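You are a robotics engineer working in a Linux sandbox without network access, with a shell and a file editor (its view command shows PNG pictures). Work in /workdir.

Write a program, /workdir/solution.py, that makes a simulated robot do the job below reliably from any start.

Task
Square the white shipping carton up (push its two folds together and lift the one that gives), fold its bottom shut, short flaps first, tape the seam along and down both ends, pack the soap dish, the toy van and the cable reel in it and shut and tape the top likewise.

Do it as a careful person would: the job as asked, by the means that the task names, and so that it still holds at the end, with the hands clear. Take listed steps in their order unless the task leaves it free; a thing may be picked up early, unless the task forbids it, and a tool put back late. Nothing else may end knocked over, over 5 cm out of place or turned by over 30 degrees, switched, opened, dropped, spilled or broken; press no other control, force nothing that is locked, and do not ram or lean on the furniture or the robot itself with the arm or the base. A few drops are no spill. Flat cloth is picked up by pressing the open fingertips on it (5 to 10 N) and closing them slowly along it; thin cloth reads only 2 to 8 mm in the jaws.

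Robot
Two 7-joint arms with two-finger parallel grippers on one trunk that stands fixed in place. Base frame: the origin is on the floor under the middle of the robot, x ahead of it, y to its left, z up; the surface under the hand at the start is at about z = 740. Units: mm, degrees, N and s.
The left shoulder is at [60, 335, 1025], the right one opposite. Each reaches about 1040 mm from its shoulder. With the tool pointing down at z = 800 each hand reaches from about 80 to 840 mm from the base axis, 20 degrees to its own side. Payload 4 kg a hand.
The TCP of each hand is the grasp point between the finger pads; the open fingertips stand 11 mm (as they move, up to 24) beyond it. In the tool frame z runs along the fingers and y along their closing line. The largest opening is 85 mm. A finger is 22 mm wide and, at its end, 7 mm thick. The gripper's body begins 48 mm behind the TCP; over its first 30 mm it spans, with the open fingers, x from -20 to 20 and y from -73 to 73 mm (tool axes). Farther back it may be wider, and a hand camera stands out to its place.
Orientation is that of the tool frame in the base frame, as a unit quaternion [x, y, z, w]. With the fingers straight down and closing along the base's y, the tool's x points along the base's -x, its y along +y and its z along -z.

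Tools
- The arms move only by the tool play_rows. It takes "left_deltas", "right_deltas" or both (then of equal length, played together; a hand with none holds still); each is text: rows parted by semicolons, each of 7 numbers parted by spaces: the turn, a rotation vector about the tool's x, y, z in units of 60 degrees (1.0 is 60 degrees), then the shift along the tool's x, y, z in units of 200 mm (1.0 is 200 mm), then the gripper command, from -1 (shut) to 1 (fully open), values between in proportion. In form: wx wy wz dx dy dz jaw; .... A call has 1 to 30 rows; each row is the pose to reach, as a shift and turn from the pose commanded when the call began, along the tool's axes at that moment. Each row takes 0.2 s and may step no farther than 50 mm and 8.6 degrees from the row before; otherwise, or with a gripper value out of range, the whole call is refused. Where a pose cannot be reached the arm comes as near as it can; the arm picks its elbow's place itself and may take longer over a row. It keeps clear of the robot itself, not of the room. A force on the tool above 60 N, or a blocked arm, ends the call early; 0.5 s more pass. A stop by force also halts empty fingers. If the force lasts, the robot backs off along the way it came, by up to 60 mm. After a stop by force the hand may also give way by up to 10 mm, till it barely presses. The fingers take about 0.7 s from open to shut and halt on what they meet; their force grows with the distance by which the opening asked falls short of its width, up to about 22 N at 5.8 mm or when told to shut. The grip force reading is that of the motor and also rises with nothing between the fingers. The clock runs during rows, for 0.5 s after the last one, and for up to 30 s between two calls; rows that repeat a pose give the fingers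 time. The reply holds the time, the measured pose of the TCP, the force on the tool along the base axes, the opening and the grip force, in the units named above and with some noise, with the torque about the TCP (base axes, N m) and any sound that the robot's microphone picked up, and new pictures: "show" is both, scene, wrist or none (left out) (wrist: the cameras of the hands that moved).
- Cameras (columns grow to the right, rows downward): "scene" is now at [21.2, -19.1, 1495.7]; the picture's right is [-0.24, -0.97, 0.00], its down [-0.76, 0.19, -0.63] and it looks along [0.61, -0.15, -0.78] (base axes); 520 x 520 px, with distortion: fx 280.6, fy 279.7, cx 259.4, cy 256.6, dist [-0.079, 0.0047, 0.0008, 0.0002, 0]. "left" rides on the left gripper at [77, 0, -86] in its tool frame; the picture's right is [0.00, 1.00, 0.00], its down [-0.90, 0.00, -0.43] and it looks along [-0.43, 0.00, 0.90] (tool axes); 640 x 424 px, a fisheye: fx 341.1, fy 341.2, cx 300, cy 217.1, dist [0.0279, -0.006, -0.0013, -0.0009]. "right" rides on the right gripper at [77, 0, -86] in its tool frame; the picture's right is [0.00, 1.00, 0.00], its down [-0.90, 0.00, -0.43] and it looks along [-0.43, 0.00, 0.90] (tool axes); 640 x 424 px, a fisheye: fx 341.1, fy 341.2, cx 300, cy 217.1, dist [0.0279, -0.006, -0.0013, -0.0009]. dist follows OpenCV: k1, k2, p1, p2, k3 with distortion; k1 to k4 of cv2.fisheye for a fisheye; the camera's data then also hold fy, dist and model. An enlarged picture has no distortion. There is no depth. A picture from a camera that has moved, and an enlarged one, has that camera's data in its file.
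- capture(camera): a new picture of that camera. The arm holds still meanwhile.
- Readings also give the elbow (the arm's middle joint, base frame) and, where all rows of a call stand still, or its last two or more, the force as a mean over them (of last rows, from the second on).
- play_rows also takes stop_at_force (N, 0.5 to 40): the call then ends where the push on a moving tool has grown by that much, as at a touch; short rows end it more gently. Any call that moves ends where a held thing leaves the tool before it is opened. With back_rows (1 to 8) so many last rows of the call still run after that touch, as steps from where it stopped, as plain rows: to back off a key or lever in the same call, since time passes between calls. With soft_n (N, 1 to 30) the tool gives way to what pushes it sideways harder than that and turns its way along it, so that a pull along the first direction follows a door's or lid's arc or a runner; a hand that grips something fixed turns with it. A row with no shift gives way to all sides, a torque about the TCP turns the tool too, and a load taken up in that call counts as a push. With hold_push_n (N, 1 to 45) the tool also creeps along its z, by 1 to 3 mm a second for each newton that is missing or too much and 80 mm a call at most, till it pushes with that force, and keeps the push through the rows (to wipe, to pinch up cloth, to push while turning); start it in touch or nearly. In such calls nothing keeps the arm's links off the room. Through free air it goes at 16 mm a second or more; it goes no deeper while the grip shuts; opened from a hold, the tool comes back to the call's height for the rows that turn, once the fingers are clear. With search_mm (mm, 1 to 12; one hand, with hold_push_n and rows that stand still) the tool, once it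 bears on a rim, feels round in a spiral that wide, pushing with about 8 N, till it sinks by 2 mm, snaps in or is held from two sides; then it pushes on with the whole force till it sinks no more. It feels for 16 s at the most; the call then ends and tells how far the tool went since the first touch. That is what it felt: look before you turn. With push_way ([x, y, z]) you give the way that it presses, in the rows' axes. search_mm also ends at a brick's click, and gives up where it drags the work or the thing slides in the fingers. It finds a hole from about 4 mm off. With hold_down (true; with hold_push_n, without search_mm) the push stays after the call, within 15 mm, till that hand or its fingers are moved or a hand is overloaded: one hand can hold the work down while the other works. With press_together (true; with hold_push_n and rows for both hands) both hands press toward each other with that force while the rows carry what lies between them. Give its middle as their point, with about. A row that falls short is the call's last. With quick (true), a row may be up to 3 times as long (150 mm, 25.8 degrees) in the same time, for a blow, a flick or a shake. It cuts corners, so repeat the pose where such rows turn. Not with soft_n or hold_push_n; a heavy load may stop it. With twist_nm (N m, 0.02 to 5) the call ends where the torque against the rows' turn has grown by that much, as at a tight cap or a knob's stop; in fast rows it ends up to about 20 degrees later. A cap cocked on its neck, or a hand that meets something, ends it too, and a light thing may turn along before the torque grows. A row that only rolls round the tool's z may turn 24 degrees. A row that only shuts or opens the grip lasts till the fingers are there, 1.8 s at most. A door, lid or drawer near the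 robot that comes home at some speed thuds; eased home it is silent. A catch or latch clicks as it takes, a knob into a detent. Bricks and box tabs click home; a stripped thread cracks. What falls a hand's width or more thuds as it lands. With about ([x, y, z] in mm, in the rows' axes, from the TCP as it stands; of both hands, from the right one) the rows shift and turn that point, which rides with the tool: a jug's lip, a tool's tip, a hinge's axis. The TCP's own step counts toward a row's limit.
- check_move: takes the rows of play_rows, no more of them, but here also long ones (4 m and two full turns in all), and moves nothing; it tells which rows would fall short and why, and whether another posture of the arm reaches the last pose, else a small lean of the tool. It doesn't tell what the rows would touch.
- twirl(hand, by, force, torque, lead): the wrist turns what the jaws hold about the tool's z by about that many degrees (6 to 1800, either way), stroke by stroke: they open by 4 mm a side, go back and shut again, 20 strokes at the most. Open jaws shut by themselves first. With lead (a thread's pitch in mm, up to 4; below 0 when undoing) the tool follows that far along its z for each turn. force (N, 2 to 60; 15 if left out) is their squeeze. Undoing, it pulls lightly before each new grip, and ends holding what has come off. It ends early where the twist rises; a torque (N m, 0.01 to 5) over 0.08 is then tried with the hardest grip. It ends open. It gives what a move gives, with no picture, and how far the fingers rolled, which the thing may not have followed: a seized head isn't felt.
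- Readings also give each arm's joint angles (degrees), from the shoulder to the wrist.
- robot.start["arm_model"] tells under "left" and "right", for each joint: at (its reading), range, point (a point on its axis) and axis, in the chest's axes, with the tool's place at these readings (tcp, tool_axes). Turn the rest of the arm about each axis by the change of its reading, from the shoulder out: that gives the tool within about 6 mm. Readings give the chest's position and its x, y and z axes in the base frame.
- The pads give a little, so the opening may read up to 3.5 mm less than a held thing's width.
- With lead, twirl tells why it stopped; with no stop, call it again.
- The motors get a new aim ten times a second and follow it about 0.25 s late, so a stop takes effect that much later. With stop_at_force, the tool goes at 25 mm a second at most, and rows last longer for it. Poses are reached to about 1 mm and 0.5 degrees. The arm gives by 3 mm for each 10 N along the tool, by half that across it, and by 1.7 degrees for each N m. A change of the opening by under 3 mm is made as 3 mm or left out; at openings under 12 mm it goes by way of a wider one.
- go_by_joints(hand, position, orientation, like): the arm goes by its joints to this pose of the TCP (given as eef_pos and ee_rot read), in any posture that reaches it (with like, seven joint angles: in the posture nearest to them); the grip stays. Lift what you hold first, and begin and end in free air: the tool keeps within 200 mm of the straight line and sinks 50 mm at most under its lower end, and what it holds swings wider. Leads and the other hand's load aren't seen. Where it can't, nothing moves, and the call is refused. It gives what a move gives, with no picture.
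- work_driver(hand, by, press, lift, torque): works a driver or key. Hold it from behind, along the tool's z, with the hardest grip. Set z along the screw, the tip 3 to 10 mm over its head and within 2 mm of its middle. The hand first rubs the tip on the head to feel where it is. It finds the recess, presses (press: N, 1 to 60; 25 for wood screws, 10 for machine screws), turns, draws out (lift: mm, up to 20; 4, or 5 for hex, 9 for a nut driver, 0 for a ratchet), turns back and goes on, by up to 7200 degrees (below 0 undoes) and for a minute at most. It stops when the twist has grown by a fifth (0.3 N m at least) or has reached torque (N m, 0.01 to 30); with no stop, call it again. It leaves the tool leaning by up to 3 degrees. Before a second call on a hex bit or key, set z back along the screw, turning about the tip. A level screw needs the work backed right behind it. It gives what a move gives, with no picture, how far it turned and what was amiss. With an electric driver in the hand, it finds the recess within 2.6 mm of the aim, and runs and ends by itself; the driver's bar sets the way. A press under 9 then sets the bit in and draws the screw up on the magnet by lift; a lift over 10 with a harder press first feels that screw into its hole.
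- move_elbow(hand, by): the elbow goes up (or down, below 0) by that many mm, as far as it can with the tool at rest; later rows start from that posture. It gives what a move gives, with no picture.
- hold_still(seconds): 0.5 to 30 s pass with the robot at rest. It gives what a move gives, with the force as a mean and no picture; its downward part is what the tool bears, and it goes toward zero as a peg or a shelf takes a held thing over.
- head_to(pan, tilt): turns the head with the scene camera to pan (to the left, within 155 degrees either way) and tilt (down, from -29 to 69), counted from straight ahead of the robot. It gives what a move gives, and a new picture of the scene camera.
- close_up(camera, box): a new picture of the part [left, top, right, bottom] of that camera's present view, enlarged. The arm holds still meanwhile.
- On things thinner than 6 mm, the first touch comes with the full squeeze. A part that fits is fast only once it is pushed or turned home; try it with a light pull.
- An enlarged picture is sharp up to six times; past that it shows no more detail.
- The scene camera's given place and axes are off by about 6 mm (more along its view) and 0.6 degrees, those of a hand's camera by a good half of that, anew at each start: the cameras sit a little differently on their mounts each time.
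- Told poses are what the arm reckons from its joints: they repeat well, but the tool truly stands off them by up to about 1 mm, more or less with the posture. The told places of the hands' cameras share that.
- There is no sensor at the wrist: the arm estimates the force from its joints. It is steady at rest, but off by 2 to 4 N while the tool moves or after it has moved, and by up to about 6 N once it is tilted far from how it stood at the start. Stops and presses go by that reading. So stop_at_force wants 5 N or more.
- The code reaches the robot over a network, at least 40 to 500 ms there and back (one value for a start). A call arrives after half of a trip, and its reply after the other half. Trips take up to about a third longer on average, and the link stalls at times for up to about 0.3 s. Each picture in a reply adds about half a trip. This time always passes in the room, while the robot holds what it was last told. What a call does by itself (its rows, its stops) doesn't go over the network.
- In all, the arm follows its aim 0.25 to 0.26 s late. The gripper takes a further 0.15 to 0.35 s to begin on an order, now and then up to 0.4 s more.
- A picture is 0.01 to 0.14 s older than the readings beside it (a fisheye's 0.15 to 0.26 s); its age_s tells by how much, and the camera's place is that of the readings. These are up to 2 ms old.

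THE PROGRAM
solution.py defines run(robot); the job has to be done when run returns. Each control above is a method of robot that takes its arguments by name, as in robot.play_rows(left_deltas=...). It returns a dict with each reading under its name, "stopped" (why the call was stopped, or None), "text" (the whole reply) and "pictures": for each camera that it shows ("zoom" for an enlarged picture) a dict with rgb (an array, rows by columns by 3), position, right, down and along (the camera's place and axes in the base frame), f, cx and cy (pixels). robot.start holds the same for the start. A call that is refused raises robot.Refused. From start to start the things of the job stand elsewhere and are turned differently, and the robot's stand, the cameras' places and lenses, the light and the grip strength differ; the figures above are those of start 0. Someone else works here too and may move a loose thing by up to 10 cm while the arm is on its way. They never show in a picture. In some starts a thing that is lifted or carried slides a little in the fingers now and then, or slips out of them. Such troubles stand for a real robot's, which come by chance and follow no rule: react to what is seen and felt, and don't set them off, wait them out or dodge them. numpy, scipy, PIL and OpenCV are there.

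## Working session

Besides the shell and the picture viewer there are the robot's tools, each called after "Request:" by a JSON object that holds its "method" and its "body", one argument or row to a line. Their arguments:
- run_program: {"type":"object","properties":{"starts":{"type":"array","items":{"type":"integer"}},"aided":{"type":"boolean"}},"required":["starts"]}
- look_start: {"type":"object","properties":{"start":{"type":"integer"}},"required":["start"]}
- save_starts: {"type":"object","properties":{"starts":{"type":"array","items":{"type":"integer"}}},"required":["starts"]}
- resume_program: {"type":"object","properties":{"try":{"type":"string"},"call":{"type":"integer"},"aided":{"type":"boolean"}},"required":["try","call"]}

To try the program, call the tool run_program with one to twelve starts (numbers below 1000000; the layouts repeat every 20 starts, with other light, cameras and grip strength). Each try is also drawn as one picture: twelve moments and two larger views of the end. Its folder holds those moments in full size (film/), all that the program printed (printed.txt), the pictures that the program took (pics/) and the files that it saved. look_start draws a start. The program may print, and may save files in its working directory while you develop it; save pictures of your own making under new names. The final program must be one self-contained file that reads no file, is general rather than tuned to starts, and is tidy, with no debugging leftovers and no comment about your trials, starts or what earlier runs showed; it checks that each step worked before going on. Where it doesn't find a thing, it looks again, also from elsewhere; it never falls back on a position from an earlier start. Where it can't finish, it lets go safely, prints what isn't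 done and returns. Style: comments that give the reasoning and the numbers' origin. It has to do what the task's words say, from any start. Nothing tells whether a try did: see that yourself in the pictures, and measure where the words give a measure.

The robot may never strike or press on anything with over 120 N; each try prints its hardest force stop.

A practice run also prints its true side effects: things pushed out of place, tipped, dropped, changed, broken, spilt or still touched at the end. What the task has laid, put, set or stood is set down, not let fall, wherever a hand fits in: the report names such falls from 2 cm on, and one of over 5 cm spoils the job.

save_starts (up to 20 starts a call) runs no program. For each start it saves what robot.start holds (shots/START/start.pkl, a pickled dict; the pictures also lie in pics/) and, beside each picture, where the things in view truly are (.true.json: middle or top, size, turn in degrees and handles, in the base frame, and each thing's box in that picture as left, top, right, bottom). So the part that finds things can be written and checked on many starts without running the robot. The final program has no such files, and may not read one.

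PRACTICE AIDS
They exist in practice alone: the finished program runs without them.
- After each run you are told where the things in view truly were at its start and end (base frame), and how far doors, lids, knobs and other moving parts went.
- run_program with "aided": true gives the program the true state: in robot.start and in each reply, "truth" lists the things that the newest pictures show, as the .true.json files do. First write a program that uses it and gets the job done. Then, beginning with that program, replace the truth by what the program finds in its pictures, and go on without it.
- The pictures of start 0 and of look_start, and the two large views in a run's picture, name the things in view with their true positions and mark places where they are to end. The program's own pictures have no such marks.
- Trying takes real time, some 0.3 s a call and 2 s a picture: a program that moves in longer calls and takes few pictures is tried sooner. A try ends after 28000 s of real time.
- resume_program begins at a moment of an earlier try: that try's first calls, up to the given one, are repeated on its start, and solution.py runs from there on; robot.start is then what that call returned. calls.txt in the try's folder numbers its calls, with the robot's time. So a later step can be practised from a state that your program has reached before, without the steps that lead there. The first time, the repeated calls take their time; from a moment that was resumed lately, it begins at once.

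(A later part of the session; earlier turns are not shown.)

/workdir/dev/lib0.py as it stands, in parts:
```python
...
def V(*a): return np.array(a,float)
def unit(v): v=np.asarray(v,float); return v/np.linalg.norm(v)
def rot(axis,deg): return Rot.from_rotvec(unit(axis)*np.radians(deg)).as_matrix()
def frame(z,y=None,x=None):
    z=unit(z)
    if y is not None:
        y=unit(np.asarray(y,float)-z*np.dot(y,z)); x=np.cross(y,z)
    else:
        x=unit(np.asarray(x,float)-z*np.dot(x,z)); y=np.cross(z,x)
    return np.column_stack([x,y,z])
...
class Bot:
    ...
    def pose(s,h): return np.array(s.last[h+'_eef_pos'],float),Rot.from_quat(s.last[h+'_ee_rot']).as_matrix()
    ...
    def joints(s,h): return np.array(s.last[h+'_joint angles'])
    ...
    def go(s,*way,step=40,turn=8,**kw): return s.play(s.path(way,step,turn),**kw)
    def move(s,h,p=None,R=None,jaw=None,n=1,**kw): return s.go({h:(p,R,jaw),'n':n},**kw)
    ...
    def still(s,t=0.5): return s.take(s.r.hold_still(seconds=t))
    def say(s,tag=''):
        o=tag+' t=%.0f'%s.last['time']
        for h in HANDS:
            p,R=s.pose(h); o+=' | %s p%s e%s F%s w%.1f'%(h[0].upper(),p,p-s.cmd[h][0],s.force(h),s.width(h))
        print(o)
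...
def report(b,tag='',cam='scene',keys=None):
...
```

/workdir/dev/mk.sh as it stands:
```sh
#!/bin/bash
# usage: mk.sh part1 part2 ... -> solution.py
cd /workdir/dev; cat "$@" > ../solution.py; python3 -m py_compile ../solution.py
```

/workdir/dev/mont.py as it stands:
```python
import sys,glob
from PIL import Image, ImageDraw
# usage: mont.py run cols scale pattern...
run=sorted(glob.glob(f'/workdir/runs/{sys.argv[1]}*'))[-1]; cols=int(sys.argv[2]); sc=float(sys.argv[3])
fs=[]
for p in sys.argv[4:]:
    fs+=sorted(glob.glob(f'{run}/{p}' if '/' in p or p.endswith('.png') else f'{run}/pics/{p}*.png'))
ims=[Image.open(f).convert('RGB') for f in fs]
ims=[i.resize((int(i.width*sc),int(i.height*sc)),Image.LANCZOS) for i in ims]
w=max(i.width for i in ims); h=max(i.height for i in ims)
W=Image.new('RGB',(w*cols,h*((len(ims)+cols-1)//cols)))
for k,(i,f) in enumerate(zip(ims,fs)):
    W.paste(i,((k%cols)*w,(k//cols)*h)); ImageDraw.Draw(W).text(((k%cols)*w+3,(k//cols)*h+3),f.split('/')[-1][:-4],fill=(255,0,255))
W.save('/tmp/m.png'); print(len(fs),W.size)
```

Request:
{"method": "resume_program", "body": {
  "try": "009_start0",
  "call": 5,
  "aided": true
}}

```text
start 0: the program ran to its end; ended at 13 s after 4 calls; force stops 0; side effects: order box back is still touched; order box left is still touched; picture: runs/010_start0/film.png
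truly, at the start (base frame, mm): soap dish middle [538.0, -370.0, 760.0], turned -170.0 degrees; white shipping carton inside top [429.0, 131.0, 813.0], turned -89.0 degrees; toy van middle [523.0, -286.0, 767.0], turned -170.0 degrees; cable reel middle [510.0, -212.0, 764.0], turned -170.0 degrees; white shipping carton left wall middle [473.0, 162.0, 748.0], turned to 2.0 degrees (shut 90.0, open 0.0); white shipping carton left bottom flap middle [390.0, 160.0, 748.0], turned to 0.0 degrees (shut 90.0, open 0.0); white shipping carton front bottom flap middle [387.0, 130.0, 742.0], turned to 0.0 degrees (shut 90.0, open 0.0); white shipping carton left top flap middle [555.0, 164.0, 748.0], turned to 0.0 degrees (shut 90.0, open 0.0); white shipping carton front top flap middle [560.0, 134.0, 742.0], turned to 0.0 degrees (shut 90.0, open 0.0); white shipping carton back wall middle [476.0, -8.0, 751.0], turned to 178.0 degrees (shut 90.0, open 0.0); white shipping carton back bottom flap middle [390.0, -10.0, 751.0], turned to 0.0 degrees (shut 90.0, open 0.0); white shipping carton back top flap middle [563.0, -6.0, 751.0], turned to 0.0 degrees (shut 90.0, open 0.0); blue tape gun middle [515.0, 356.0, 769.0], turned 11.0 degrees; picking board middle [523.0, -286.0, 744.0], turned -170.0 degrees
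truly, at the end (base frame, mm): white shipping carton middle [474.0, 130.0, 784.0], turned -89.0 degrees; soap dish middle [538.0, -370.0, 760.0], turned -170.0 degrees; white shipping carton inside top [429.0, 116.0, 855.0], turned -89.0 degrees; toy van middle [523.0, -286.0, 767.0], turned -170.0 degrees; cable reel middle [510.0, -212.0, 764.0], turned -170.0 degrees; white shipping carton left wall middle [473.0, 159.0, 796.0], turned to 2.0 degrees (shut 90.0, open 0.0); white shipping carton back wall middle [477.0, -9.0, 768.0], turned to 178.0 degrees (shut 90.0, open 0.0); white shipping carton left top flap middle [555.0, 161.0, 796.0], turned to 0.0 degrees (shut 90.0, open 0.0); white shipping carton left bottom flap middle [390.0, 157.0, 796.0], turned to 0.0 degrees (shut 90.0, open 0.0); white shipping carton back top flap middle [563.0, -7.0, 768.0], turned to 0.0 degrees (shut 90.0, open 0.0); white shipping carton back bottom flap middle [391.0, -11.0, 768.0], turned to 0.0 degrees (shut 90.0, open 0.0); white shipping carton front top flap middle [560.0, 132.0, 784.0], turned to 0.0 degrees (shut 90.0, open 0.0); white shipping carton front bottom flap middle [387.0, 128.0, 784.0], turned to 0.0 degrees (shut 90.0, open 0.0); blue tape gun middle [515.0, 356.0, 769.0], turned 11.0 degrees; picking board middle [523.0, -286.0, 744.0], turned -170.0 degrees; carton leaflet middle [852.0, -26.0, 873.0], turned -88.0 degrees
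truly, parts that move: white shipping carton left wall turns from 90 (shut) to 0 (open) degrees: 2 at the start, 2 to 2 on the way, 2 at the end; white shipping carton left bottom flap turns from 90 (shut) to 0 (open) degrees: 0 at the start, 0 to 0 on the way, 0 at the end; white shipping carton front bottom flap turns from 90 (shut) to 0 (open) degrees: 0 at the start, 0 to 0 on the way, 0 at the end; white shipping carton left top flap turns from 90 (shut) to 0 (open) degrees: 0 at the start, 0 to 0 on the way, 0 at the end; white shipping carton front top flap turns from 90 (shut) to 0 (open) degrees: 0 at the start, 0 to 0 on the way, 0 at the end; white shipping carton back wall turns from 90 (shut) to 0 (open) degrees: 178 at the start, 178 to 178 on the way, 178 at the end; white shipping carton back bottom flap turns from 90 (shut) to 0 (open) degrees: 0 at the start, 0 to 0 on the way, 0 at the end; white shipping carton back top flap turns from 90 (shut) to 0 (open) degrees: 0 at the start, 0 to 0 on the way, 0 at the end
 t=12 | L p[472.  237.7 825. ] e[0. 0. 0.] F[-1.1 17.3  1.8] w0.0 | R p[ 479.7 -119.4  763.8] e[0. 0. 0.] F[ -1.  -18.9   1.9] w0.0
```

```bash
cd /workdir; python3 dev/mont.py 010 2 1 '*zoom'
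```

```text
2 (1280, 640)
```

View /tmp/m.png

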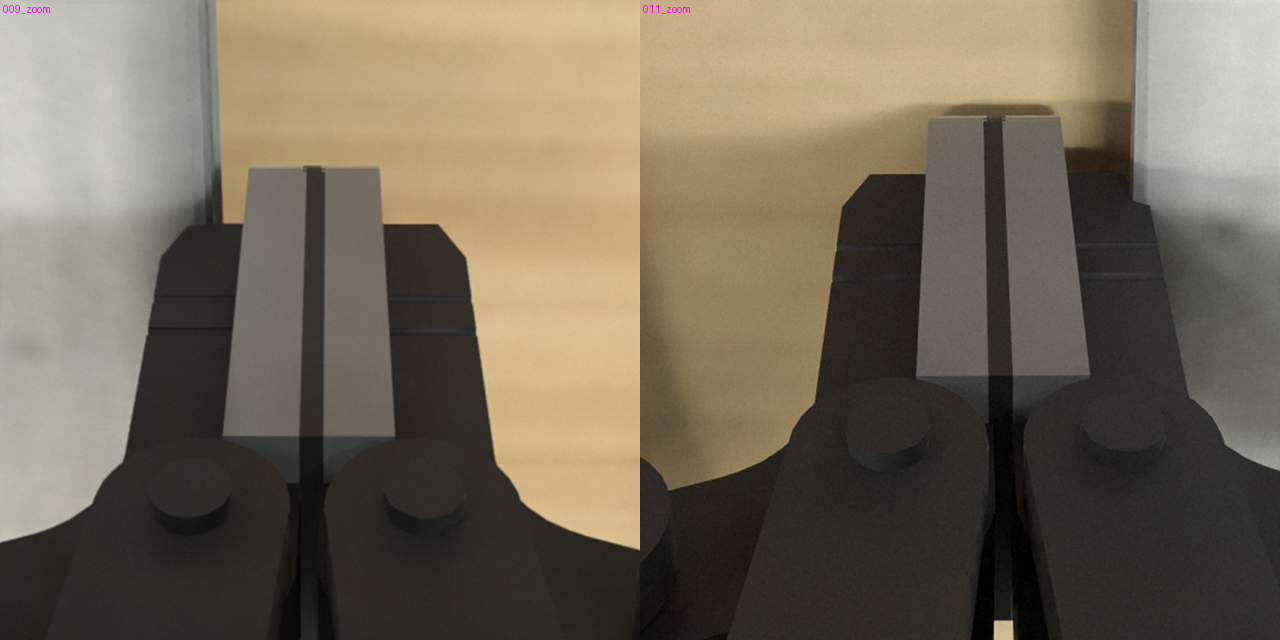

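```bash
cd /workdir/dev
cat > e2.py <<'E'
def run(robot):
    b=Bot(robot)
    t=b.truth['inside']; Rc=rot(Z,t['yaw']+90); a,u=Rc[:,0],Rc[:,1]
    o=V(*t['top'])+a*45; o[2]=740
    def P(aa,uu,z): return o+a*aa+u*uu+Z*z
    RL=frame(rot(a,-9)@-Z,x=u); RR=frame(rot(a,20)@-Z,x=-u)
    def tl(c): return c-RL@V(-11,0,24)
    def tr(c): return c-RR@V(-11,0,24)
    b.go({'left':(P(0,130,200),frame(-Z,x=-u),0),'right':(P(0,-270,200),frame(-Z,x=u),0)},{'left':(None,frame(-Z,x=a)),'right':(None,frame(-Z,x=a))},{'left':(tl(P(0,110,120)),RL,0),'right':(tr(P(0,-250,120)),RR,0)})
    print(b.joints('left'),b.joints('right'))
    b.go({'left':(tl(P(0,110,15)),),'right':(tr(P(0,-250,20)),)})
    for h,f,uu in (('left',tl,110),('right',tr,-250)):
        b.move(h,f(P(0,uu,-8)),stop_at_force=5,step=4); b.say('down')
        p,R=b.pose(h); print('corner z',(p+R@V(-11,0,24))[2]-740); b.move(h,p+Z*0.5)
    pl=b.cmd['left'][0]; pr=b.cmd['right'][0]
    for d,z in ((14,0),(20,1),(26,2),(32,4),(32,14)):
        b.go({'left':(pl-u*d,),'right':(pr+u*d+Z*z,)},step=3); b.say('push %d'%d); report(b,'',keys=['wall'])
E
./mk.sh lib0.py e2.py
```

```text
(no output)
```

Request:
{"method": "run_program", "body": {
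  "starts": [0],
  "aided": true
}}

```text
start 0: the program ran to its end; ended at 23 s after 17 calls; force stops 0; side effects: order box is still touched; order box right is still touched; order box back is still touched; order box left is still touched; picture: runs/011_start0/film.png
truly, at the start (base frame, mm): soap dish middle [538.0, -370.0, 760.0], turned -170.0 degrees; white shipping carton inside top [429.0, 131.0, 813.0], turned -89.0 degrees; toy van middle [523.0, -286.0, 767.0], turned -170.0 degrees; cable reel middle [510.0, -212.0, 764.0], turned -170.0 degrees; white shipping carton left wall middle [473.0, 162.0, 748.0], turned to 2.0 degrees (shut 90.0, open 0.0); white shipping carton left bottom flap middle [390.0, 160.0, 748.0], turned to 0.0 degrees (shut 90.0, open 0.0); white shipping carton front bottom flap middle [387.0, 130.0, 742.0], turned to 0.0 degrees (shut 90.0, open 0.0); white shipping carton left top flap middle [555.0, 164.0, 748.0], turned to 0.0 degrees (shut 90.0, open 0.0); white shipping carton front top flap middle [560.0, 134.0, 742.0], turned to 0.0 degrees (shut 90.0, open 0.0); white shipping carton back wall middle [476.0, -8.0, 751.0], turned to 178.0 degrees (shut 90.0, open 0.0); white shipping carton back bottom flap middle [390.0, -10.0, 751.0], turned to 0.0 degrees (shut 90.0, open 0.0); white shipping carton back top flap middle [563.0, -6.0, 751.0], turned to 0.0 degrees (shut 90.0, open 0.0); blue tape gun middle [515.0, 356.0, 769.0], turned 11.0 degrees; picking board middle [523.0, -286.0, 744.0], turned -170.0 degrees
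truly, at the end (base frame, mm): soap dish middle [538.0, -370.0, 760.0], turned -170.0 degrees; white shipping carton inside top [432.0, 130.0, 813.0], turned -88.0 degrees; toy van middle [523.0, -286.0, 767.0], turned -170.0 degrees; cable reel middle [510.0, -212.0, 764.0], turned -170.0 degrees; white shipping carton left wall middle [476.0, 163.0, 755.0], turned to 7.5 degrees (shut 90.0, open 0.0); white shipping carton right wall middle [481.0, -38.0, 751.0], turned to 7.5 degrees (shut 90.0, open 0.0); white shipping carton left top flap middle [558.0, 165.0, 755.0], turned to 0.0 degrees (shut 90.0, open 0.0); white shipping carton left bottom flap middle [394.0, 160.0, 755.0], turned to 0.0 degrees (shut 90.0, open 0.0); white shipping carton back wall middle [480.0, -7.0, 764.0], turned to 172.5 degrees (shut 90.0, open 0.0); white shipping carton right bottom flap middle [399.0, -40.0, 751.0], turned to -0.0 degrees (shut 90.0, open 0.0); white shipping carton right top flap middle [564.0, -36.0, 751.0], turned to -0.0 degrees (shut 90.0, open 0.0); blue tape gun middle [515.0, 356.0, 769.0], turned 11.0 degrees; white shipping carton front top flap middle [563.0, 134.0, 742.0], turned to 0.0 degrees (shut 90.0, open 0.0); white shipping carton front bottom flap middle [390.0, 129.0, 742.0], turned to 0.0 degrees (shut 90.0, open 0.0); white shipping carton back bottom flap middle [394.0, -9.0, 764.0], turned to 0.0 degrees (shut 90.0, open 0.0); white shipping carton back top flap middle [567.0, -5.0, 764.0], turned to 0.0 degrees (shut 90.0, open 0.0)
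truly, parts that move: white shipping carton left wall turns from 90 (shut) to 0 (open) degrees: 2 at the start, 2 to 7.5 on the way, 7.5 at the end; white shipping carton left bottom flap turns from 90 (shut) to 0 (open) degrees: 0 at the start, 0 to 0 on the way, 0 at the end; white shipping carton front bottom flap turns from 90 (shut) to 0 (open) degrees: 0 at the start, 0 to 0 on the way, 0 at the end; white shipping carton left top flap turns from 90 (shut) to 0 (open) degrees: 0 at the start, 0 to 0 on the way, 0 at the end; white shipping carton front top flap turns from 90 (shut) to 0 (open) degrees: 0 at the start, 0 to 0 on the way, 0 at the end; white shipping carton back wall turns from 90 (shut) to 0 (open) degrees: 178 at the start, 172.5 to 178 on the way, 172.5 at the end; white shipping carton back bottom flap turns from 90 (shut) to 0 (open) degrees: 0 at the start, 0 to 0 on the way, 0 at the end; white shipping carton back top flap turns from 90 (shut) to 0 (open) degrees: 0 at the start, 0 to 0 on the way, 0 at the end
[ 22.1  27.   26.3 108.3 -27.2  50.5 -71.2] [  5.3  29.9  -9.  105.1 -22.1  43.4 -86.3]
down t=12 | L p[471.9 256.2 765.1] e[0. 0. 0.] F[-1.3 -1.3  0.8] w0.0 | R p[ 477.9 -137.2  778.6] e[-0.8 -0.5 -0.2] F[ 0.3  0.7 -0.1] w0.0
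corner z 3.1169215834667057
down t=14 | L p[472.  256.3 765.2] e[ 0.1  0.1 -0.4] F[-1.3 -1.3 -0.2] w0.0 | R p[ 478.  -137.2  766.1] e[0. 0. 0.] F[-0.6 -0.5  0.3] w0.0
corner z 7.268228738047014
push 14 t=17 | L p[472.9 246.2 765.6] e[0.8 4.  0. ] F[-1.3  3.6 -1. ] w0.0 | R p[ 478.2 -127.1  766.2] e[ 0.4 -3.9 -0.4] F[ 0.2 -4.7  1.3] w0.0
: lewa=2.0 bawa=178.0  inside [430.0, 131.0, 813.0] yaw -89.0 tilt None
push 20 t=18 | L p[473.5 245.9 765.7] e[1.3 9.7 0.1] F[-1.8 13.5  0.5] w0.0 | R p[ 479.2 -126.6  766.4] e[ 1.5 -9.4 -1.2] F[ -0.6 -14.3  -0.3] w0.0
: lewa=2.0 bawa=178.0  inside [430.0, 131.0, 813.0] yaw -89.0 tilt None
push 26 t=20 | L p[473.8 245.2 765.7] e[ 1.4 15.   0.1] F[-2.5 22.   1.4] w0.0 | R p[ 480.7 -126.6  766.9] e[  3.2 -15.4  -1.7] F[  1.2 -22.6  -1. ] w0.0
: lewa=2.2 bawa=177.8  inside [431.0, 131.0, 813.0] yaw -89.0 tilt None
push 32 t=21 | L p[474.3 244.8 765.9] e[ 1.8 20.6  0.3] F[-3.1 31.3  2.1] w0.0 | R p[ 482.2 -126.3  768.8] e[  4.8 -21.1  -1.8] F[  1.5 -32.8   2. ] w0.0
: lewa=2.9 bawa=177.1  inside [432.0, 131.0, 813.0] yaw -88.0 tilt None
push 32 t=23 | L p[474.6 244.8 765.9] e[ 2.1 20.6  0.3] F[-2.6 31.   1.9] w0.0 | R p[ 482.  -125.4  779.9] e[  4.6 -20.2  -0.7] F[ -0.9 -29.8   2.2] w0.0
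: lewa=7.5 bawa=172.5  inside [432.0, 130.0, 813.0] yaw -88.0 tilt None
```

```bash
cd /workdir/dev
cat > e2.py <<'E'
def run(robot):
    b=Bot(robot)
    t=b.truth['inside']; Rc=rot(Z,t['yaw']+90); a,u=Rc[:,0],Rc[:,1]
    o=V(*t['top'])+a*45; o[2]=740
    def P(aa,uu,z): return o+a*aa+u*uu+Z*z
    def L(c,tilt): R=frame(rot(a,-tilt)@-Z,x=u); return (c-R@V(-11,0,24),R,0)
    def Rr(c,tilt): R=frame(rot(a,tilt)@-Z,x=-u); return (c-R@V(-11,0,24),R,0)
    b.go({'left':(P(0,130,200),frame(-Z,x=-u),0),'right':(P(0,-270,200),frame(-Z,x=u),0)},{'left':(None,frame(-Z,x=a)),'right':(None,frame(-Z,x=a))},{'left':L(P(0,110,120),9),'right':Rr(P(0,-250,120),20)})
    b.go({'left':L(P(0,110,15),9),'right':Rr(P(0,-250,20),20)},{'left':L(P(0,110,3.6),9),'right':Rr(P(0,-250,8),20),'step':3})
    def at(th,s,tl):
        c,sn=np.cos(np.radians(th)),np.sin(np.radians(th)); f=P(0,-100-140*c,3.3+140*sn); l=P(0,100,max(3.6,22*np.sin(np.radians(tl))+.3)); e=unit(P(0,100,3.3)-f)
        return {'left':L(l-u*s,tl),'right':Rr(f+e*s,20)}
    b.go(at(2,0,9),at(2,20,9),at(4,21,9),at(8,21,9),step=3); b.say('8'); report(b,'',keys=['wall'])
    b.go(at(14,14,9),at(22,8,9),at(30,5,9),step=5); b.say('30'); report(b,'',keys=['wall'])
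    b.go(*[at(th,3,9+(th-30)*.6) for th in range(35,91,5)],step=8); b.say('90'); report(b,'',keys=['wall'])
    b.go(*[at(th,3,45) for th in range(85,39,-5)],step=8); b.say('back'); report(b,'',keys=['wall'])
    b.go(*[at(th,3,45) for th in range(45,111,5)],step=8); b.say('110'); report(b,'',keys=['wall'])
    b.go(*[at(th,3,45) for th in range(105,49,-5)],step=8); b.say('back'); report(b,'',keys=['wall'])
    b.still(20); report(b,'20 s later',keys=['wall'])
E
./mk.sh lib0.py e2.py
```

```text
(no output)
```

Request:
{"method": "run_program", "body": {
  "starts": [0],
  "aided": true
}}

```text
start 0: the program ran to its end; ended at 62 s after 17 calls; force stops 0; side effects: order box is still touched; order box right is still touched; order box left is still touched; picture: runs/012_start0/film.png
truly, at the start (base frame, mm): soap dish middle [538.0, -370.0, 760.0], turned -170.0 degrees; white shipping carton inside top [429.0, 131.0, 813.0], turned -89.0 degrees; toy van middle [523.0, -286.0, 767.0], turned -170.0 degrees; cable reel middle [510.0, -212.0, 764.0], turned -170.0 degrees; white shipping carton left wall middle [473.0, 162.0, 748.0], turned to 2.0 degrees (shut 90.0, open 0.0); white shipping carton left bottom flap middle [390.0, 160.0, 748.0], turned to 0.0 degrees (shut 90.0, open 0.0); white shipping carton front bottom flap middle [387.0, 130.0, 742.0], turned to 0.0 degrees (shut 90.0, open 0.0); white shipping carton left top flap middle [555.0, 164.0, 748.0], turned to 0.0 degrees (shut 90.0, open 0.0); white shipping carton front top flap middle [560.0, 134.0, 742.0], turned to 0.0 degrees (shut 90.0, open 0.0); white shipping carton back wall middle [476.0, -8.0, 751.0], turned to 178.0 degrees (shut 90.0, open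 0.0); white shipping carton back bottom flap middle [390.0, -10.0, 751.0], turned to 0.0 degrees (shut 90.0, open 0.0); white shipping carton back top flap middle [563.0, -6.0, 751.0], turned to 0.0 degrees (shut 90.0, open 0.0); blue tape gun middle [515.0, 356.0, 769.0], turned 11.0 degrees; picking board middle [523.0, -286.0, 744.0], turned -170.0 degrees
truly, at the end (base frame, mm): white shipping carton middle [474.0, 130.0, 748.0], turned -89.0 degrees; soap dish middle [538.0, -370.0, 760.0], turned -170.0 degrees; white shipping carton inside top [429.0, 125.0, 820.0], turned -89.0 degrees; toy van middle [523.0, -286.0, 767.0], turned -170.0 degrees; cable reel middle [510.0, -212.0, 764.0], turned -170.0 degrees; white shipping carton left wall middle [472.0, 188.0, 813.0], turned to 55.0 degrees (shut 90.0, open 0.0); white shipping carton right wall middle [477.0, -15.0, 797.0], turned to 55.0 degrees (shut 90.0, open 0.0); white shipping carton left top flap middle [555.0, 190.0, 813.0], turned to 0.0 degrees (shut 90.0, open 0.0); white shipping carton left bottom flap middle [390.0, 186.0, 813.0], turned to 0.0 degrees (shut 90.0, open 0.0); white shipping carton back wall middle [476.0, 43.0, 861.0], turned to 125.0 degrees (shut 90.0, open 0.0); white shipping carton right top flap middle [559.0, -13.0, 797.0], turned to -0.0 degrees (shut 90.0, open 0.0); white shipping carton right bottom flap middle [395.0, -17.0, 797.0], turned to -0.0 degrees (shut 90.0, open 0.0); blue tape gun middle [515.0, 356.0, 769.0], turned 11.0 degrees; white shipping carton back top flap middle [562.0, 45.0, 861.0], turned to 0.0 degrees (shut 90.0, open 0.0); white shipping carton back bottom flap middle [389.0, 41.0, 861.0], turned to 0.0 degrees (shut 90.0, open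 0.0); white shipping carton front top flap middle [560.0, 132.0, 748.0], turned to -0.0 degrees (shut 90.0, open 0.0)
truly, parts that move: white shipping carton left wall turns from 90 (shut) to 0 (open) degrees: 2 at the start, 2 to 116.9 on the way, 55 at the end; white shipping carton left bottom flap turns from 90 (shut) to 0 (open) degrees: 0 at the start, 0 to 0 on the way, 0 at the end; white shipping carton front bottom flap turns from 90 (shut) to 0 (open) degrees: 0 at the start, 0 to 0 on the way, 0 at the end; white shipping carton left top flap turns from 90 (shut) to 0 (open) degrees: 0 at the start, 0 to 0 on the way, 0 at the end; white shipping carton front top flap turns from 90 (shut) to 0 (open) degrees: 0 at the start, 0 to 0 on the way, -0 at the end; white shipping carton back wall turns from 90 (shut) to 0 (open) degrees: 178 at the start, 63.1 to 178 on the way, 125 at the end; white shipping carton back bottom flap turns from 90 (shut) to 0 (open) degrees: 0 at the start, 0 to 0 on the way, 0 at the end; white shipping carton back top flap turns from 90 (shut) to 0 (open) degrees: 0 at the start, 0 to 0 on the way, 0 at the end
8 t=15 | L p[473.9 245.4 766.4] e[ 1.5 20.   0.7] F[-2.5 29.2  3. ] w0.0 | R p[ 482.2 -125.1  779. ] e[  4.1 -20.7  -1.4] F[  0.  -30.1   2.9] w0.0
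: lewa=6.8 bawa=173.2  inside [431.0, 131.0, 813.0] yaw -89.0 tilt None
30 t=18 | L p[473.1 247.  765.7] e[ 1.   5.6 -0. ] F[0.  5.8 0.5] w0.0 | R p[ 479.7 -108.2  831.7] e[ 1.6 -5.1  0.7] F[-0.1 -8.3  1.4] w0.0
: lewa=29.9 bawa=150.1  inside [430.0, 131.0, 813.0] yaw -89.0 tilt None
90 t=23 | L p[471.8 254.2 764.9] e[-0.1  0.7 -0.1] F[0.2 1.2 2.1] w0.0 | R p[476.8  15.  903. ] e[ 0.8 -0.7  2.6] F[-0.4 -2.8  3.9] w0.0
: lewa=96.1 riwa=96.1 bawa=83.9  white  [473.0, 129.0, 749.0] yaw -89.0 tilt 4 inside [429.0, 123.0, 820.0] yaw -89.0 tilt None
back t=28 | L p[471.8 254.  765.4] e[-0.1  0.5  0.4] F[0.3 1.1 2.1] w0.0 | R p[479.5 -94.2 853.4] e[ 1.6 -3.1  2.2] F[ 0.2 -4.8  5.7] w0.0
: lewa=44.6 bawa=135.4  white  [474.0, 130.0, 748.0] yaw -89.0 tilt 4 inside [429.0, 125.0, 820.0] yaw -89.0 tilt None
110 t=35 | L p[471.7 253.5 765.2] e[-0.2 -0.   0.2] F[-0.1 -0.4  1.8] w0.0 | R p[475.8  63.2 893.7] e[ 0.6 -0.2  2. ] F[0.8 0.2 2.8] w0.0
: lewa=116.9 riwa=116.9 bawa=63.1  white  [473.0, 129.0, 750.0] yaw -89.0 tilt 5 inside [429.0, 122.0, 821.0] yaw -89.0 tilt None
back t=40 | L p[471.7 253.6 765.4] e[-0.2  0.1  0.4] F[-0.1 -0.7  2.2] w0.0 | R p[478.6 -76.6 871.3] e[ 1.  -2.7  3. ] F[-0.2 -4.3  6.6] w0.0
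: lewa=55.3 bawa=124.7  white  [473.0, 130.0, 748.0] yaw -89.0 tilt 4 inside [429.0, 124.0, 820.0] yaw -89.0 tilt None
20 s later: lewa=55.0 bawa=125.0  white  [474.0, 130.0, 748.0] yaw -89.0 tilt 4 inside [429.0, 125.0, 820.0] yaw -89.0 tilt None
```

```bash
cd /workdir/dev; cat ../runs/012_start0/calls.txt | sed -n 7,13p; cat > e2.py <<'E'
def run(robot):
    b=Bot(robot)
    Rc=rot(Z,1); a,u=Rc[:,0],Rc[:,1]
    o=V(474,131,740)
    def P(aa,uu,z): return o+a*aa+u*uu+Z*z
    def L(c,tilt): R=frame(rot(a,-tilt)@-Z,x=u); return (c-R@V(-11,0,24),R,0)
    def Rr(c,tilt): R=frame(rot(a,tilt)@-Z,x=-u); return (c-R@V(-11,0,24),R,0)
    def at(th,s,tl):
        c,sn=np.cos(np.radians(th)),np.sin(np.radians(th)); f=P(0,-100-140*c,3.3+140*sn); l=P(0,100,max(3.6,22*np.sin(np.radians(tl))+.3)); e=unit(P(0,100,3.3)-f)
        return {'right':Rr(f+e*s,20)}
    b.go(at(90,-15,45),at(80,-40,45),at(60,-40,45),step=5); b.say('released'); report(b,'',keys=['wall'])
    b.still(20); report(b,'20 s later',keys=['wall'])
    def wall(th,r=110):
        c,sn=np.cos(np.radians(th)),np.sin(np.radians(th)); return {'right':Rr(P(0,-100-r*c-3*sn,3.3+r*sn-3*c),45)}
    b.go(wall(45,150),wall(45))
    for top in (100,115,130):
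        b.go(*[wall(th) for th in range(50,top+1,5)],step=10); b.say('%d'%top); report(b,'',keys=['wall'])
        b.go(*[wall(th) for th in range(top,44,-5)],step=10); report(b,'back',keys=['wall'])
E
./mk.sh lib0.py e2.py
```

```text
7 17.8 s capture
8 23.3 s play_rows
9 23.4 s capture
10 28.2 s play_rows
11 28.3 s capture
12 34.7 s play_rows
13 34.9 s capture
```

Request:
{"method": "resume_program", "body": {
  "try": "012_start0",
  "call": 8,
  "aided": true
}}

```text
start 0: the program ran to its end; ended at 75 s after 17 calls; force stops 1, the hardest at 66 N; side effects: order box back is still touched; picture: runs/013_start0/film.png
truly, at the start (base frame, mm): soap dish middle [538.0, -370.0, 760.0], turned -170.0 degrees; white shipping carton inside top [429.0, 131.0, 813.0], turned -89.0 degrees; toy van middle [523.0, -286.0, 767.0], turned -170.0 degrees; cable reel middle [510.0, -212.0, 764.0], turned -170.0 degrees; white shipping carton left wall middle [473.0, 162.0, 748.0], turned to 2.0 degrees (shut 90.0, open 0.0); white shipping carton left bottom flap middle [390.0, 160.0, 748.0], turned to 0.0 degrees (shut 90.0, open 0.0); white shipping carton front bottom flap middle [387.0, 130.0, 742.0], turned to 0.0 degrees (shut 90.0, open 0.0); white shipping carton left top flap middle [555.0, 164.0, 748.0], turned to 0.0 degrees (shut 90.0, open 0.0); white shipping carton front top flap middle [560.0, 134.0, 742.0], turned to 0.0 degrees (shut 90.0, open 0.0); white shipping carton back wall middle [476.0, -8.0, 751.0], turned to 178.0 degrees (shut 90.0, open 0.0); white shipping carton back bottom flap middle [390.0, -10.0, 751.0], turned to 0.0 degrees (shut 90.0, open 0.0); white shipping carton back top flap middle [563.0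, -6.0, 751.0], turned to 0.0 degrees (shut 90.0, open 0.0); blue tape gun middle [515.0, 356.0, 769.0], turned 11.0 degrees; picking board middle [523.0, -286.0, 744.0], turned -170.0 degrees
truly, at the end (base frame, mm): white shipping carton middle [478.0, 158.0, 742.0], turned -89.0 degrees; soap dish middle [538.0, -370.0, 760.0], turned -170.0 degrees; white shipping carton inside top [433.0, 156.0, 814.0], turned -89.0 degrees; toy van middle [523.0, -286.0, 767.0], turned -170.0 degrees; cable reel middle [510.0, -212.0, 764.0], turned -170.0 degrees; white shipping carton left wall middle [477.0, 195.0, 775.0], turned to 24.5 degrees (shut 90.0, open 0.0); white shipping carton right wall middle [482.0, -7.0, 771.0], turned to 24.5 degrees (shut 90.0, open 0.0); white shipping carton back wall middle [481.0, 30.0, 804.0], turned to 155.5 degrees (shut 90.0, open 0.0); blue tape gun middle [515.0, 356.0, 769.0], turned 11.0 degrees; white shipping carton left top flap middle [559.0, 197.0, 775.0], turned to 0.0 degrees (shut 90.0, open 0.0); white shipping carton left bottom flap middle [395.0, 192.0, 775.0], turned to 0.0 degrees (shut 90.0, open 0.0); white shipping carton right bottom flap middle [400.0, -9.0, 771.0], turned to -0.0 degrees (shut 90.0, open 0.0); white shipping carton right top flap middle [565.0, -5.0, 771.0], turned to -0.0 degrees (shut 90.0, open 0.0); white shipping carton back bottom flap middle [395.0, 28.0, 804.0], turned to 0.0 degrees (shut 90.0, open 0.0); white shipping carton back top flap middle [568.0, 32.0, 804.0], turned to 0.0 degrees (shut 90.0, open 0.0); white shipping carton front top flap middle [564.0, 160.0, 742.0], turned to 0.4 degrees (shut 90.0, open 0.0)
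truly, parts that move: white shipping carton left wall turns from 90 (shut) to 0 (open) degrees: 2 at the start, 2 to 96 on the way, 24.5 at the end; white shipping carton left bottom flap turns from 90 (shut) to 0 (open) degrees: 0 at the start, 0 to 0 on the way, 0 at the end; white shipping carton front bottom flap turns from 90 (shut) to 0 (open) degrees: 0 at the start, 0 to 0.1 on the way, 0.1 at the end; white shipping carton left top flap turns from 90 (shut) to 0 (open) degrees: 0 at the start, 0 to 0 on the way, 0 at the end; white shipping carton front top flap turns from 90 (shut) to 0 (open) degrees: 0 at the start, 0 to 0.4 on the way, 0.4 at the end; white shipping carton back wall turns from 90 (shut) to 0 (open) degrees: 178 at the start, 84 to 178 on the way, 155.5 at the end; white shipping carton back bottom flap turns from 90 (shut) to 0 (open) degrees: 0 at the start, 0 to 0 on the way, 0 at the end; white shipping carton back top flap turns from 90 (shut) to 0 (open) degrees: 0 at the start, 0 to 0 on the way, 0 at the end
released t=29 | L p[471.9 253.5 765.3] e[ 0.2 -0.8  0.5] F[-0.2 -0.8  1.5] w0.0 | R p[476.8 -93.6 897.6] e[-1.1  0.4 -2.1] F[-1.2  0.9  1.6] w0.0
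: lewa=39.1 bawa=140.9  white  [473.0, 128.0, 747.0] yaw -89.0 tilt 3 inside [429.0, 123.0, 819.0] yaw -89.0 tilt None
20 s later: lewa=39.1 bawa=140.9  white  [473.0, 128.0, 747.0] yaw -89.0 tilt 3 inside [429.0, 123.0, 819.0] yaw -89.0 tilt None
   TEXT: stops so far: 1, the hardest at 66 N / stopped in row 8 (right hand): the force on the tool passed its limit at 66 N (the readings are from after the stop); the commanded pose is now the measured one
100 t=54 | L p[476.7 272.1 768.5] e[ 5.  17.8  3.7] F[-0.9 -1.7  1.8] w0.0 | R p[485.5 -44.2 872.8] e[0. 0. 0.] F[-0.5  1.  -1.1] w0.0
: lewa=40.3 bawa=139.7  inside [433.0, 156.0, 813.0] yaw -89.0 tilt None
   TEXT: stops so far: 1, the hardest at 66 N
back: lewa=24.5 bawa=155.5  inside [433.0, 156.0, 814.0] yaw -89.0 tilt None
   TEXT: stops so far: 1, the hardest at 66 N
115 t=62 | L p[476.2 272.2 768.4] e[ 4.5 17.9  3.6] F[-0.5 -1.7  1.3] w0.0 | R p[475.6  49.7 853.9] e[ 0.2 -0.3  0.4] F[ 1.3 -0.3  0.2] w0.0
: bawa=155.5 lewa=24.5  inside [433.0, 156.0, 813.0] yaw -89.0 tilt None
   TEXT: stops so far: 1, the hardest at 66 N
back: lewa=24.5 bawa=155.5  inside [433.0, 156.0, 814.0] yaw -89.0 tilt None
   TEXT: stops so far: 1, the hardest at 66 N
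130 t=70 | L p[476.2 272.3 768.4] e[ 4.5 18.   3.6] F[-0.8 -1.8  1.3] w0.0 | R p[474.4  74.  839.7] e[-0.6 -0.7  1. ] F[-0.5 -0.1  1.2] w0.0
: bawa=155.5 lewa=24.5  inside [433.0, 156.0, 813.0] yaw -89.0 tilt None
   TEXT: stops so far: 1, the hardest at 66 N
back: lewa=24.5 bawa=155.5  inside [433.0, 156.0, 814.0] yaw -89.0 tilt None
```

```bash
cd /workdir/dev
cat > e2.py <<'E'
def run(robot):
    b=Bot(robot)
    def locate():
        t=b.truth['inside']; Rc=rot(Z,t['yaw']+90); a,u=Rc[:,0],Rc[:,1]
        o=V(*t['top'])+a*45; o[2]=740
        return o,a,u,b.truth['left wall']['now']
    o,a,u,th0=locate()
    def P(aa,uu,z): return o+a*aa+u*uu+Z*z
    def L(c,tilt): R=frame(rot(a,-tilt)@-Z,x=u); return (c-R@V(-11,0,24),R,0)
    def Rr(c,tilt): R=frame(rot(a,tilt)@-Z,x=-u); return (c-R@V(-11,0,24),R,0)
    b.go({'left':(P(0,130,200),frame(-Z,x=-u),0),'right':(P(0,-270,200),frame(-Z,x=u),0)},{'left':(None,frame(-Z,x=a)),'right':(None,frame(-Z,x=a))},{'left':L(P(0,110,120),9),'right':Rr(P(0,-250,120),20)})
    b.go({'left':L(P(0,110,15),9),'right':Rr(P(0,-250,20),20)},{'left':L(P(0,110,3.6),9),'right':Rr(P(0,-250,8),20),'step':3})
    def fold(th): c,sn=np.cos(np.radians(th)),np.sin(np.radians(th)); return P(0,-100-140*c,3.3+140*sn)
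    def at(th,s):
        f=fold(th); l=P(0,100,3.6); e=unit(l-f)
        return {'left':L(l-u*s,9),'right':Rr(f+e*s,20)}
    def rad(th,s): f=fold(th); return {'right':Rr(f+unit(P(0,-100,3.3)-f)*s,20)}
    b.go(at(2,0),at(2,20),at(4,21),at(8,21),step=3)
    b.go(at(14,14),at(22,8),at(30,5),step=5); th0=30
    for top in (115,135,155):
        if th0<75: b.go(*[at(th,3) for th in np.linspace(th0,75,6)],step=8)
        b.go(rad(max(75,th0),3)); b.go({'left':L(P(0,125,5),9)},{'left':L(P(0,200,230),9)})
        b.go(*[rad(th,3) for th in np.arange(max(80,th0),top+1,5)],step=10); b.say('%d'%top); report(b,'',keys=['wall'])
        b.go(rad(top,-12),*[rad(th,-25) for th in np.arange(top,59,-10)],step=15); report(b,'released',keys=['wall'])
        o,a,u,th0=locate()
        if top==155: break
        if th0<75:
            b.go({'left':L(P(0,115,180),9)},{'left':L(P(0,115,15),9),'right':at(th0,-25)['right']},at(th0,-10),step=25); b.go(at(th0,3),step=4)
        else: b.go(rad(th0,-25),rad(th0,3),step=8)
E
./mk.sh lib0.py e2.py
```

```text
(no output)
```

Request:
{"method": "run_program", "body": {
  "starts": [0],
  "aided": true
}}

```text
start 0: the program ran to its end; ended at 74 s after 31 calls; force stops 8, the hardest at 89 N; side effects: order gun is still touched; picture: runs/014_start0/film.png
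truly, at the start (base frame, mm): soap dish middle [538.0, -370.0, 760.0], turned -170.0 degrees; white shipping carton inside top [429.0, 131.0, 813.0], turned -89.0 degrees; toy van middle [523.0, -286.0, 767.0], turned -170.0 degrees; cable reel middle [510.0, -212.0, 764.0], turned -170.0 degrees; white shipping carton left wall middle [473.0, 162.0, 748.0], turned to 2.0 degrees (shut 90.0, open 0.0); white shipping carton left bottom flap middle [390.0, 160.0, 748.0], turned to 0.0 degrees (shut 90.0, open 0.0); white shipping carton front bottom flap middle [387.0, 130.0, 742.0], turned to 0.0 degrees (shut 90.0, open 0.0); white shipping carton left top flap middle [555.0, 164.0, 748.0], turned to 0.0 degrees (shut 90.0, open 0.0); white shipping carton front top flap middle [560.0, 134.0, 742.0], turned to 0.0 degrees (shut 90.0, open 0.0); white shipping carton back wall middle [476.0, -8.0, 751.0], turned to 178.0 degrees (shut 90.0, open 0.0); white shipping carton back bottom flap middle [390.0, -10.0, 751.0], turned to 0.0 degrees (shut 90.0, open 0.0); white shipping carton back top flap middle [563.0, -6.0, 751.0], turned to 0.0 degrees (shut 90.0, open 0.0); blue tape gun middle [515.0, 356.0, 769.0], turned 11.0 degrees; picking board middle [523.0, -286.0, 744.0], turned -170.0 degrees
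truly, at the end (base frame, mm): soap dish middle [538.0, -370.0, 760.0], turned -170.0 degrees; white shipping carton inside top [427.0, 191.0, 813.0], turned -87.0 degrees; toy van middle [523.0, -286.0, 767.0], turned -170.0 degrees; cable reel middle [510.0, -212.0, 764.0], turned -170.0 degrees; blue tape gun middle [531.0, 354.0, 769.0], turned 12.0 degrees; white shipping carton left wall middle [470.0, 231.0, 776.0], turned to 26.3 degrees (shut 90.0, open 0.0); white shipping carton left top flap middle [553.0, 235.0, 776.0], turned to 0.0 degrees (shut 90.0, open 0.0); white shipping carton back wall middle [477.0, 68.0, 808.0], turned to 153.7 degrees (shut 90.0, open 0.0); white shipping carton left bottom flap middle [388.0, 227.0, 776.0], turned to 0.1 degrees (shut 90.0, open 0.0); white shipping carton right wall middle [479.0, 30.0, 773.0], turned to 26.3 degrees (shut 90.0, open 0.0); white shipping carton back bottom flap middle [391.0, 64.0, 808.0], turned to 0.0 degrees (shut 90.0, open 0.0); white shipping carton back top flap middle [564.0, 72.0, 808.0], turned to 0.0 degrees (shut 90.0, open 0.0); white shipping carton front top flap middle [558.0, 197.0, 742.0], turned to 0.0 degrees (shut 90.0, open 0.0); white shipping carton right bottom flap middle [397.0, 26.0, 773.0], turned to -0.0 degrees (shut 90.0, open 0.0); white shipping carton right top flap middle [562.0, 33.0, 773.0], turned to -0.0 degrees (shut 90.0, open 0.0); white shipping carton front bottom flap middle [386.0, 189.0, 742.0], turned to 0.0 degrees (shut 90.0, open 0.0)
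truly, parts that move: white shipping carton left wall turns from 90 (shut) to 0 (open) degrees: 2 at the start, 2 to 76.8 on the way, 26.3 at the end; white shipping carton left bottom flap turns from 90 (shut) to 0 (open) degrees: 0 at the start, 0 to 0.1 on the way, 0.1 at the end; white shipping carton front bottom flap turns from 90 (shut) to 0 (open) degrees: 0 at the start, 0 to 0 on the way, 0 at the end; white shipping carton left top flap turns from 90 (shut) to 0 (open) degrees: 0 at the start, 0 to 0 on the way, 0 at the end; white shipping carton front top flap turns from 90 (shut) to 0 (open) degrees: 0 at the start, 0 to 0 on the way, 0 at the end; white shipping carton back wall turns from 90 (shut) to 0 (open) degrees: 178 at the start, 103.2 to 178 on the way, 153.7 at the end; white shipping carton back bottom flap turns from 90 (shut) to 0 (open) degrees: 0 at the start, 0 to 0 on the way, 0 at the end; white shipping carton back top flap turns from 90 (shut) to 0 (open) degrees: 0 at the start, 0 to 0 on the way, 0 at the end
he force on the tool passed its limit at 73 N (the readings are from after the stop); the commanded pose is now the measured one
   TEXT: stops so far: 2, the hardest at 73 N / stopped in row 10 (left hand): the force on the tool passed its limit at 68 N (the readings are from after the stop); the commanded pose is now the measured one
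   TEXT: stops so far: 3, the hardest at 74 N / stopped in row 5 (left hand): the force on the tool passed its limit at 74 N (the readings are from after the stop); the commanded pose is now the measured one
   TEXT: stops so far: 3, the hardest at 74 N
   TEXT: stops so far: 4, the hardest at 74 N / stopped in row 3 (left hand): the force on the tool passed its limit at 74 N (the readings are from after the stop); the commanded pose is now the measured one
   TEXT: stops so far: 4, the hardest at 74 N
135 t=47 | L p[477.2 313.2 811.1] e[ 0.2 -0.1 -0.1] F[-2.2 -1.2  7.6] w0.0 | R p[473.3 168.3 859.7] e[-0.1  0.2  0.7] F[-0.1  0.1  0. ] w0.0
: lewa=29.3 bawa=150.7  inside [428.0, 195.0, 813.0] yaw -89.0 tilt None
   TEXT: stops so far: 4, the hardest at 74 N
released: lewa=29.3 bawa=150.7  inside [428.0, 195.0, 813.0] yaw -89.0 tilt None
   TEXT: stops so far: 5, the hardest at 74 N / stopped in row 14 (left hand): the force on the tool passed its limit at 60 N (the readings are from after the stop); the commanded pose is now the measured one
   TEXT: stops so far: 6, the hardest at 74 N / stopped in row 10 (left hand): the force on the tool passed its limit at 64 N (the readings are from after the stop); the commanded pose is now the measured one
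   TEXT: stops so far: 7, the hardest at 76 N / stopped in row 6 (left hand): the force on the tool passed its limit at 76 N (the readings are from after the stop); the commanded pose is now the measured one
   TEXT: stops so far: 7, the hardest at 76 N
   TEXT: stops so far: 8, the hardest at 89 N / stopped in row 3 (left hand): the force on the tool passed its limit at 89 N (the readings are from after the stop); the commanded pose is now the measured one
   TEXT: stops so far: 8, the hardest at 89 N
   TEXT: stops so far: 8, the hardest at 89 N
155 t=69 | L p[481.3 320.3 811.1] e[ 0.   0.  -0.1] F[-1.1 -1.7  8. ] w0.0 | R p[472.7 201.5 820.5] e[-0.2  0.1  0.5] F[-0.3 -0.2  1.4] w0.0
: lewa=26.3 bawa=153.7  inside [427.0, 191.0, 813.0] yaw -87.0 tilt None
   TEXT: stops so far: 8, the hardest at 89 N
released: lewa=26.3 bawa=153.7  inside [427.0, 191.0, 813.0] yaw -87.0 tilt None
```

```bash
cd /workdir; head -c 1300 runs/014_start0/printed.txt; cat runs/014_start0/calls.txt | head -14 | tr '\n' ';'; python3 dev/mont.py 014 4 0.7 'film/0[2-9]*'
```

```text
115 t=28 | L p[470.5 346.9 992.4] e[0.3 0.5 0.4] F[-0.8 -0.7  0.3] w0.0 | R p[475.3  71.2 885.8] e[ 0.2  0.1 -0.5] F[-1.   0.7  1. ] w0.0
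: bawa=151.5 lewa=28.5  inside [428.0, 189.0, 813.0] yaw -89.0 tilt None
released: bawa=151.5 lewa=28.5  inside [428.0, 189.0, 813.0] yaw -89.0 tilt None
   TEXT: stops so far: 1, the hardest at 73 N / stopped in row 11 (left hand): the force on the tool passed its limit at 73 N (the readings are from after the stop); the commanded pose is now the measured one
   TEXT: stops so far: 2, the hardest at 73 N / stopped in row 10 (left hand): the force on the tool passed its limit at 68 N (the readings are from after the stop); the commanded pose is now the measured one
   TEXT: stops so far: 3, the hardest at 74 N / stopped in row 5 (left hand): the force on the tool passed its limit at 74 N (the readings are from after the stop); the commanded pose is now the measured one
   TEXT: stops so far: 3, the hardest at 74 N
   TEXT: stops so far: 4, the hardest at 74 N / stopped in row 3 (left hand): the force on the tool passed its limit at 74 N (the readings are from after the stop); the commanded pose is now the measured one
   TEXT: stops so far: 4, the hardest at 74 N
135 t=47 | L p[477.2 313.2 811.1] e[ 0.2 -0.1 -0.1] F[-2.2 -1.2  7.6] w0.0 | R p[41 6.6 s play_rows;2 8.5 s play_rows;3 10.5 s play_rows;4 14.6 s play_rows;5 17.4 s play_rows;6 21.3 s play_rows;7 22.1 s play_rows;8 24.2 s play_rows;9 28.0 s play_rows;10 28.2 s capture;11 31.3 s play_rows;12 31.4 s capture;13 34.6 s play_rows;14 37.2 s play_rows;8 (1792, 560)
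```

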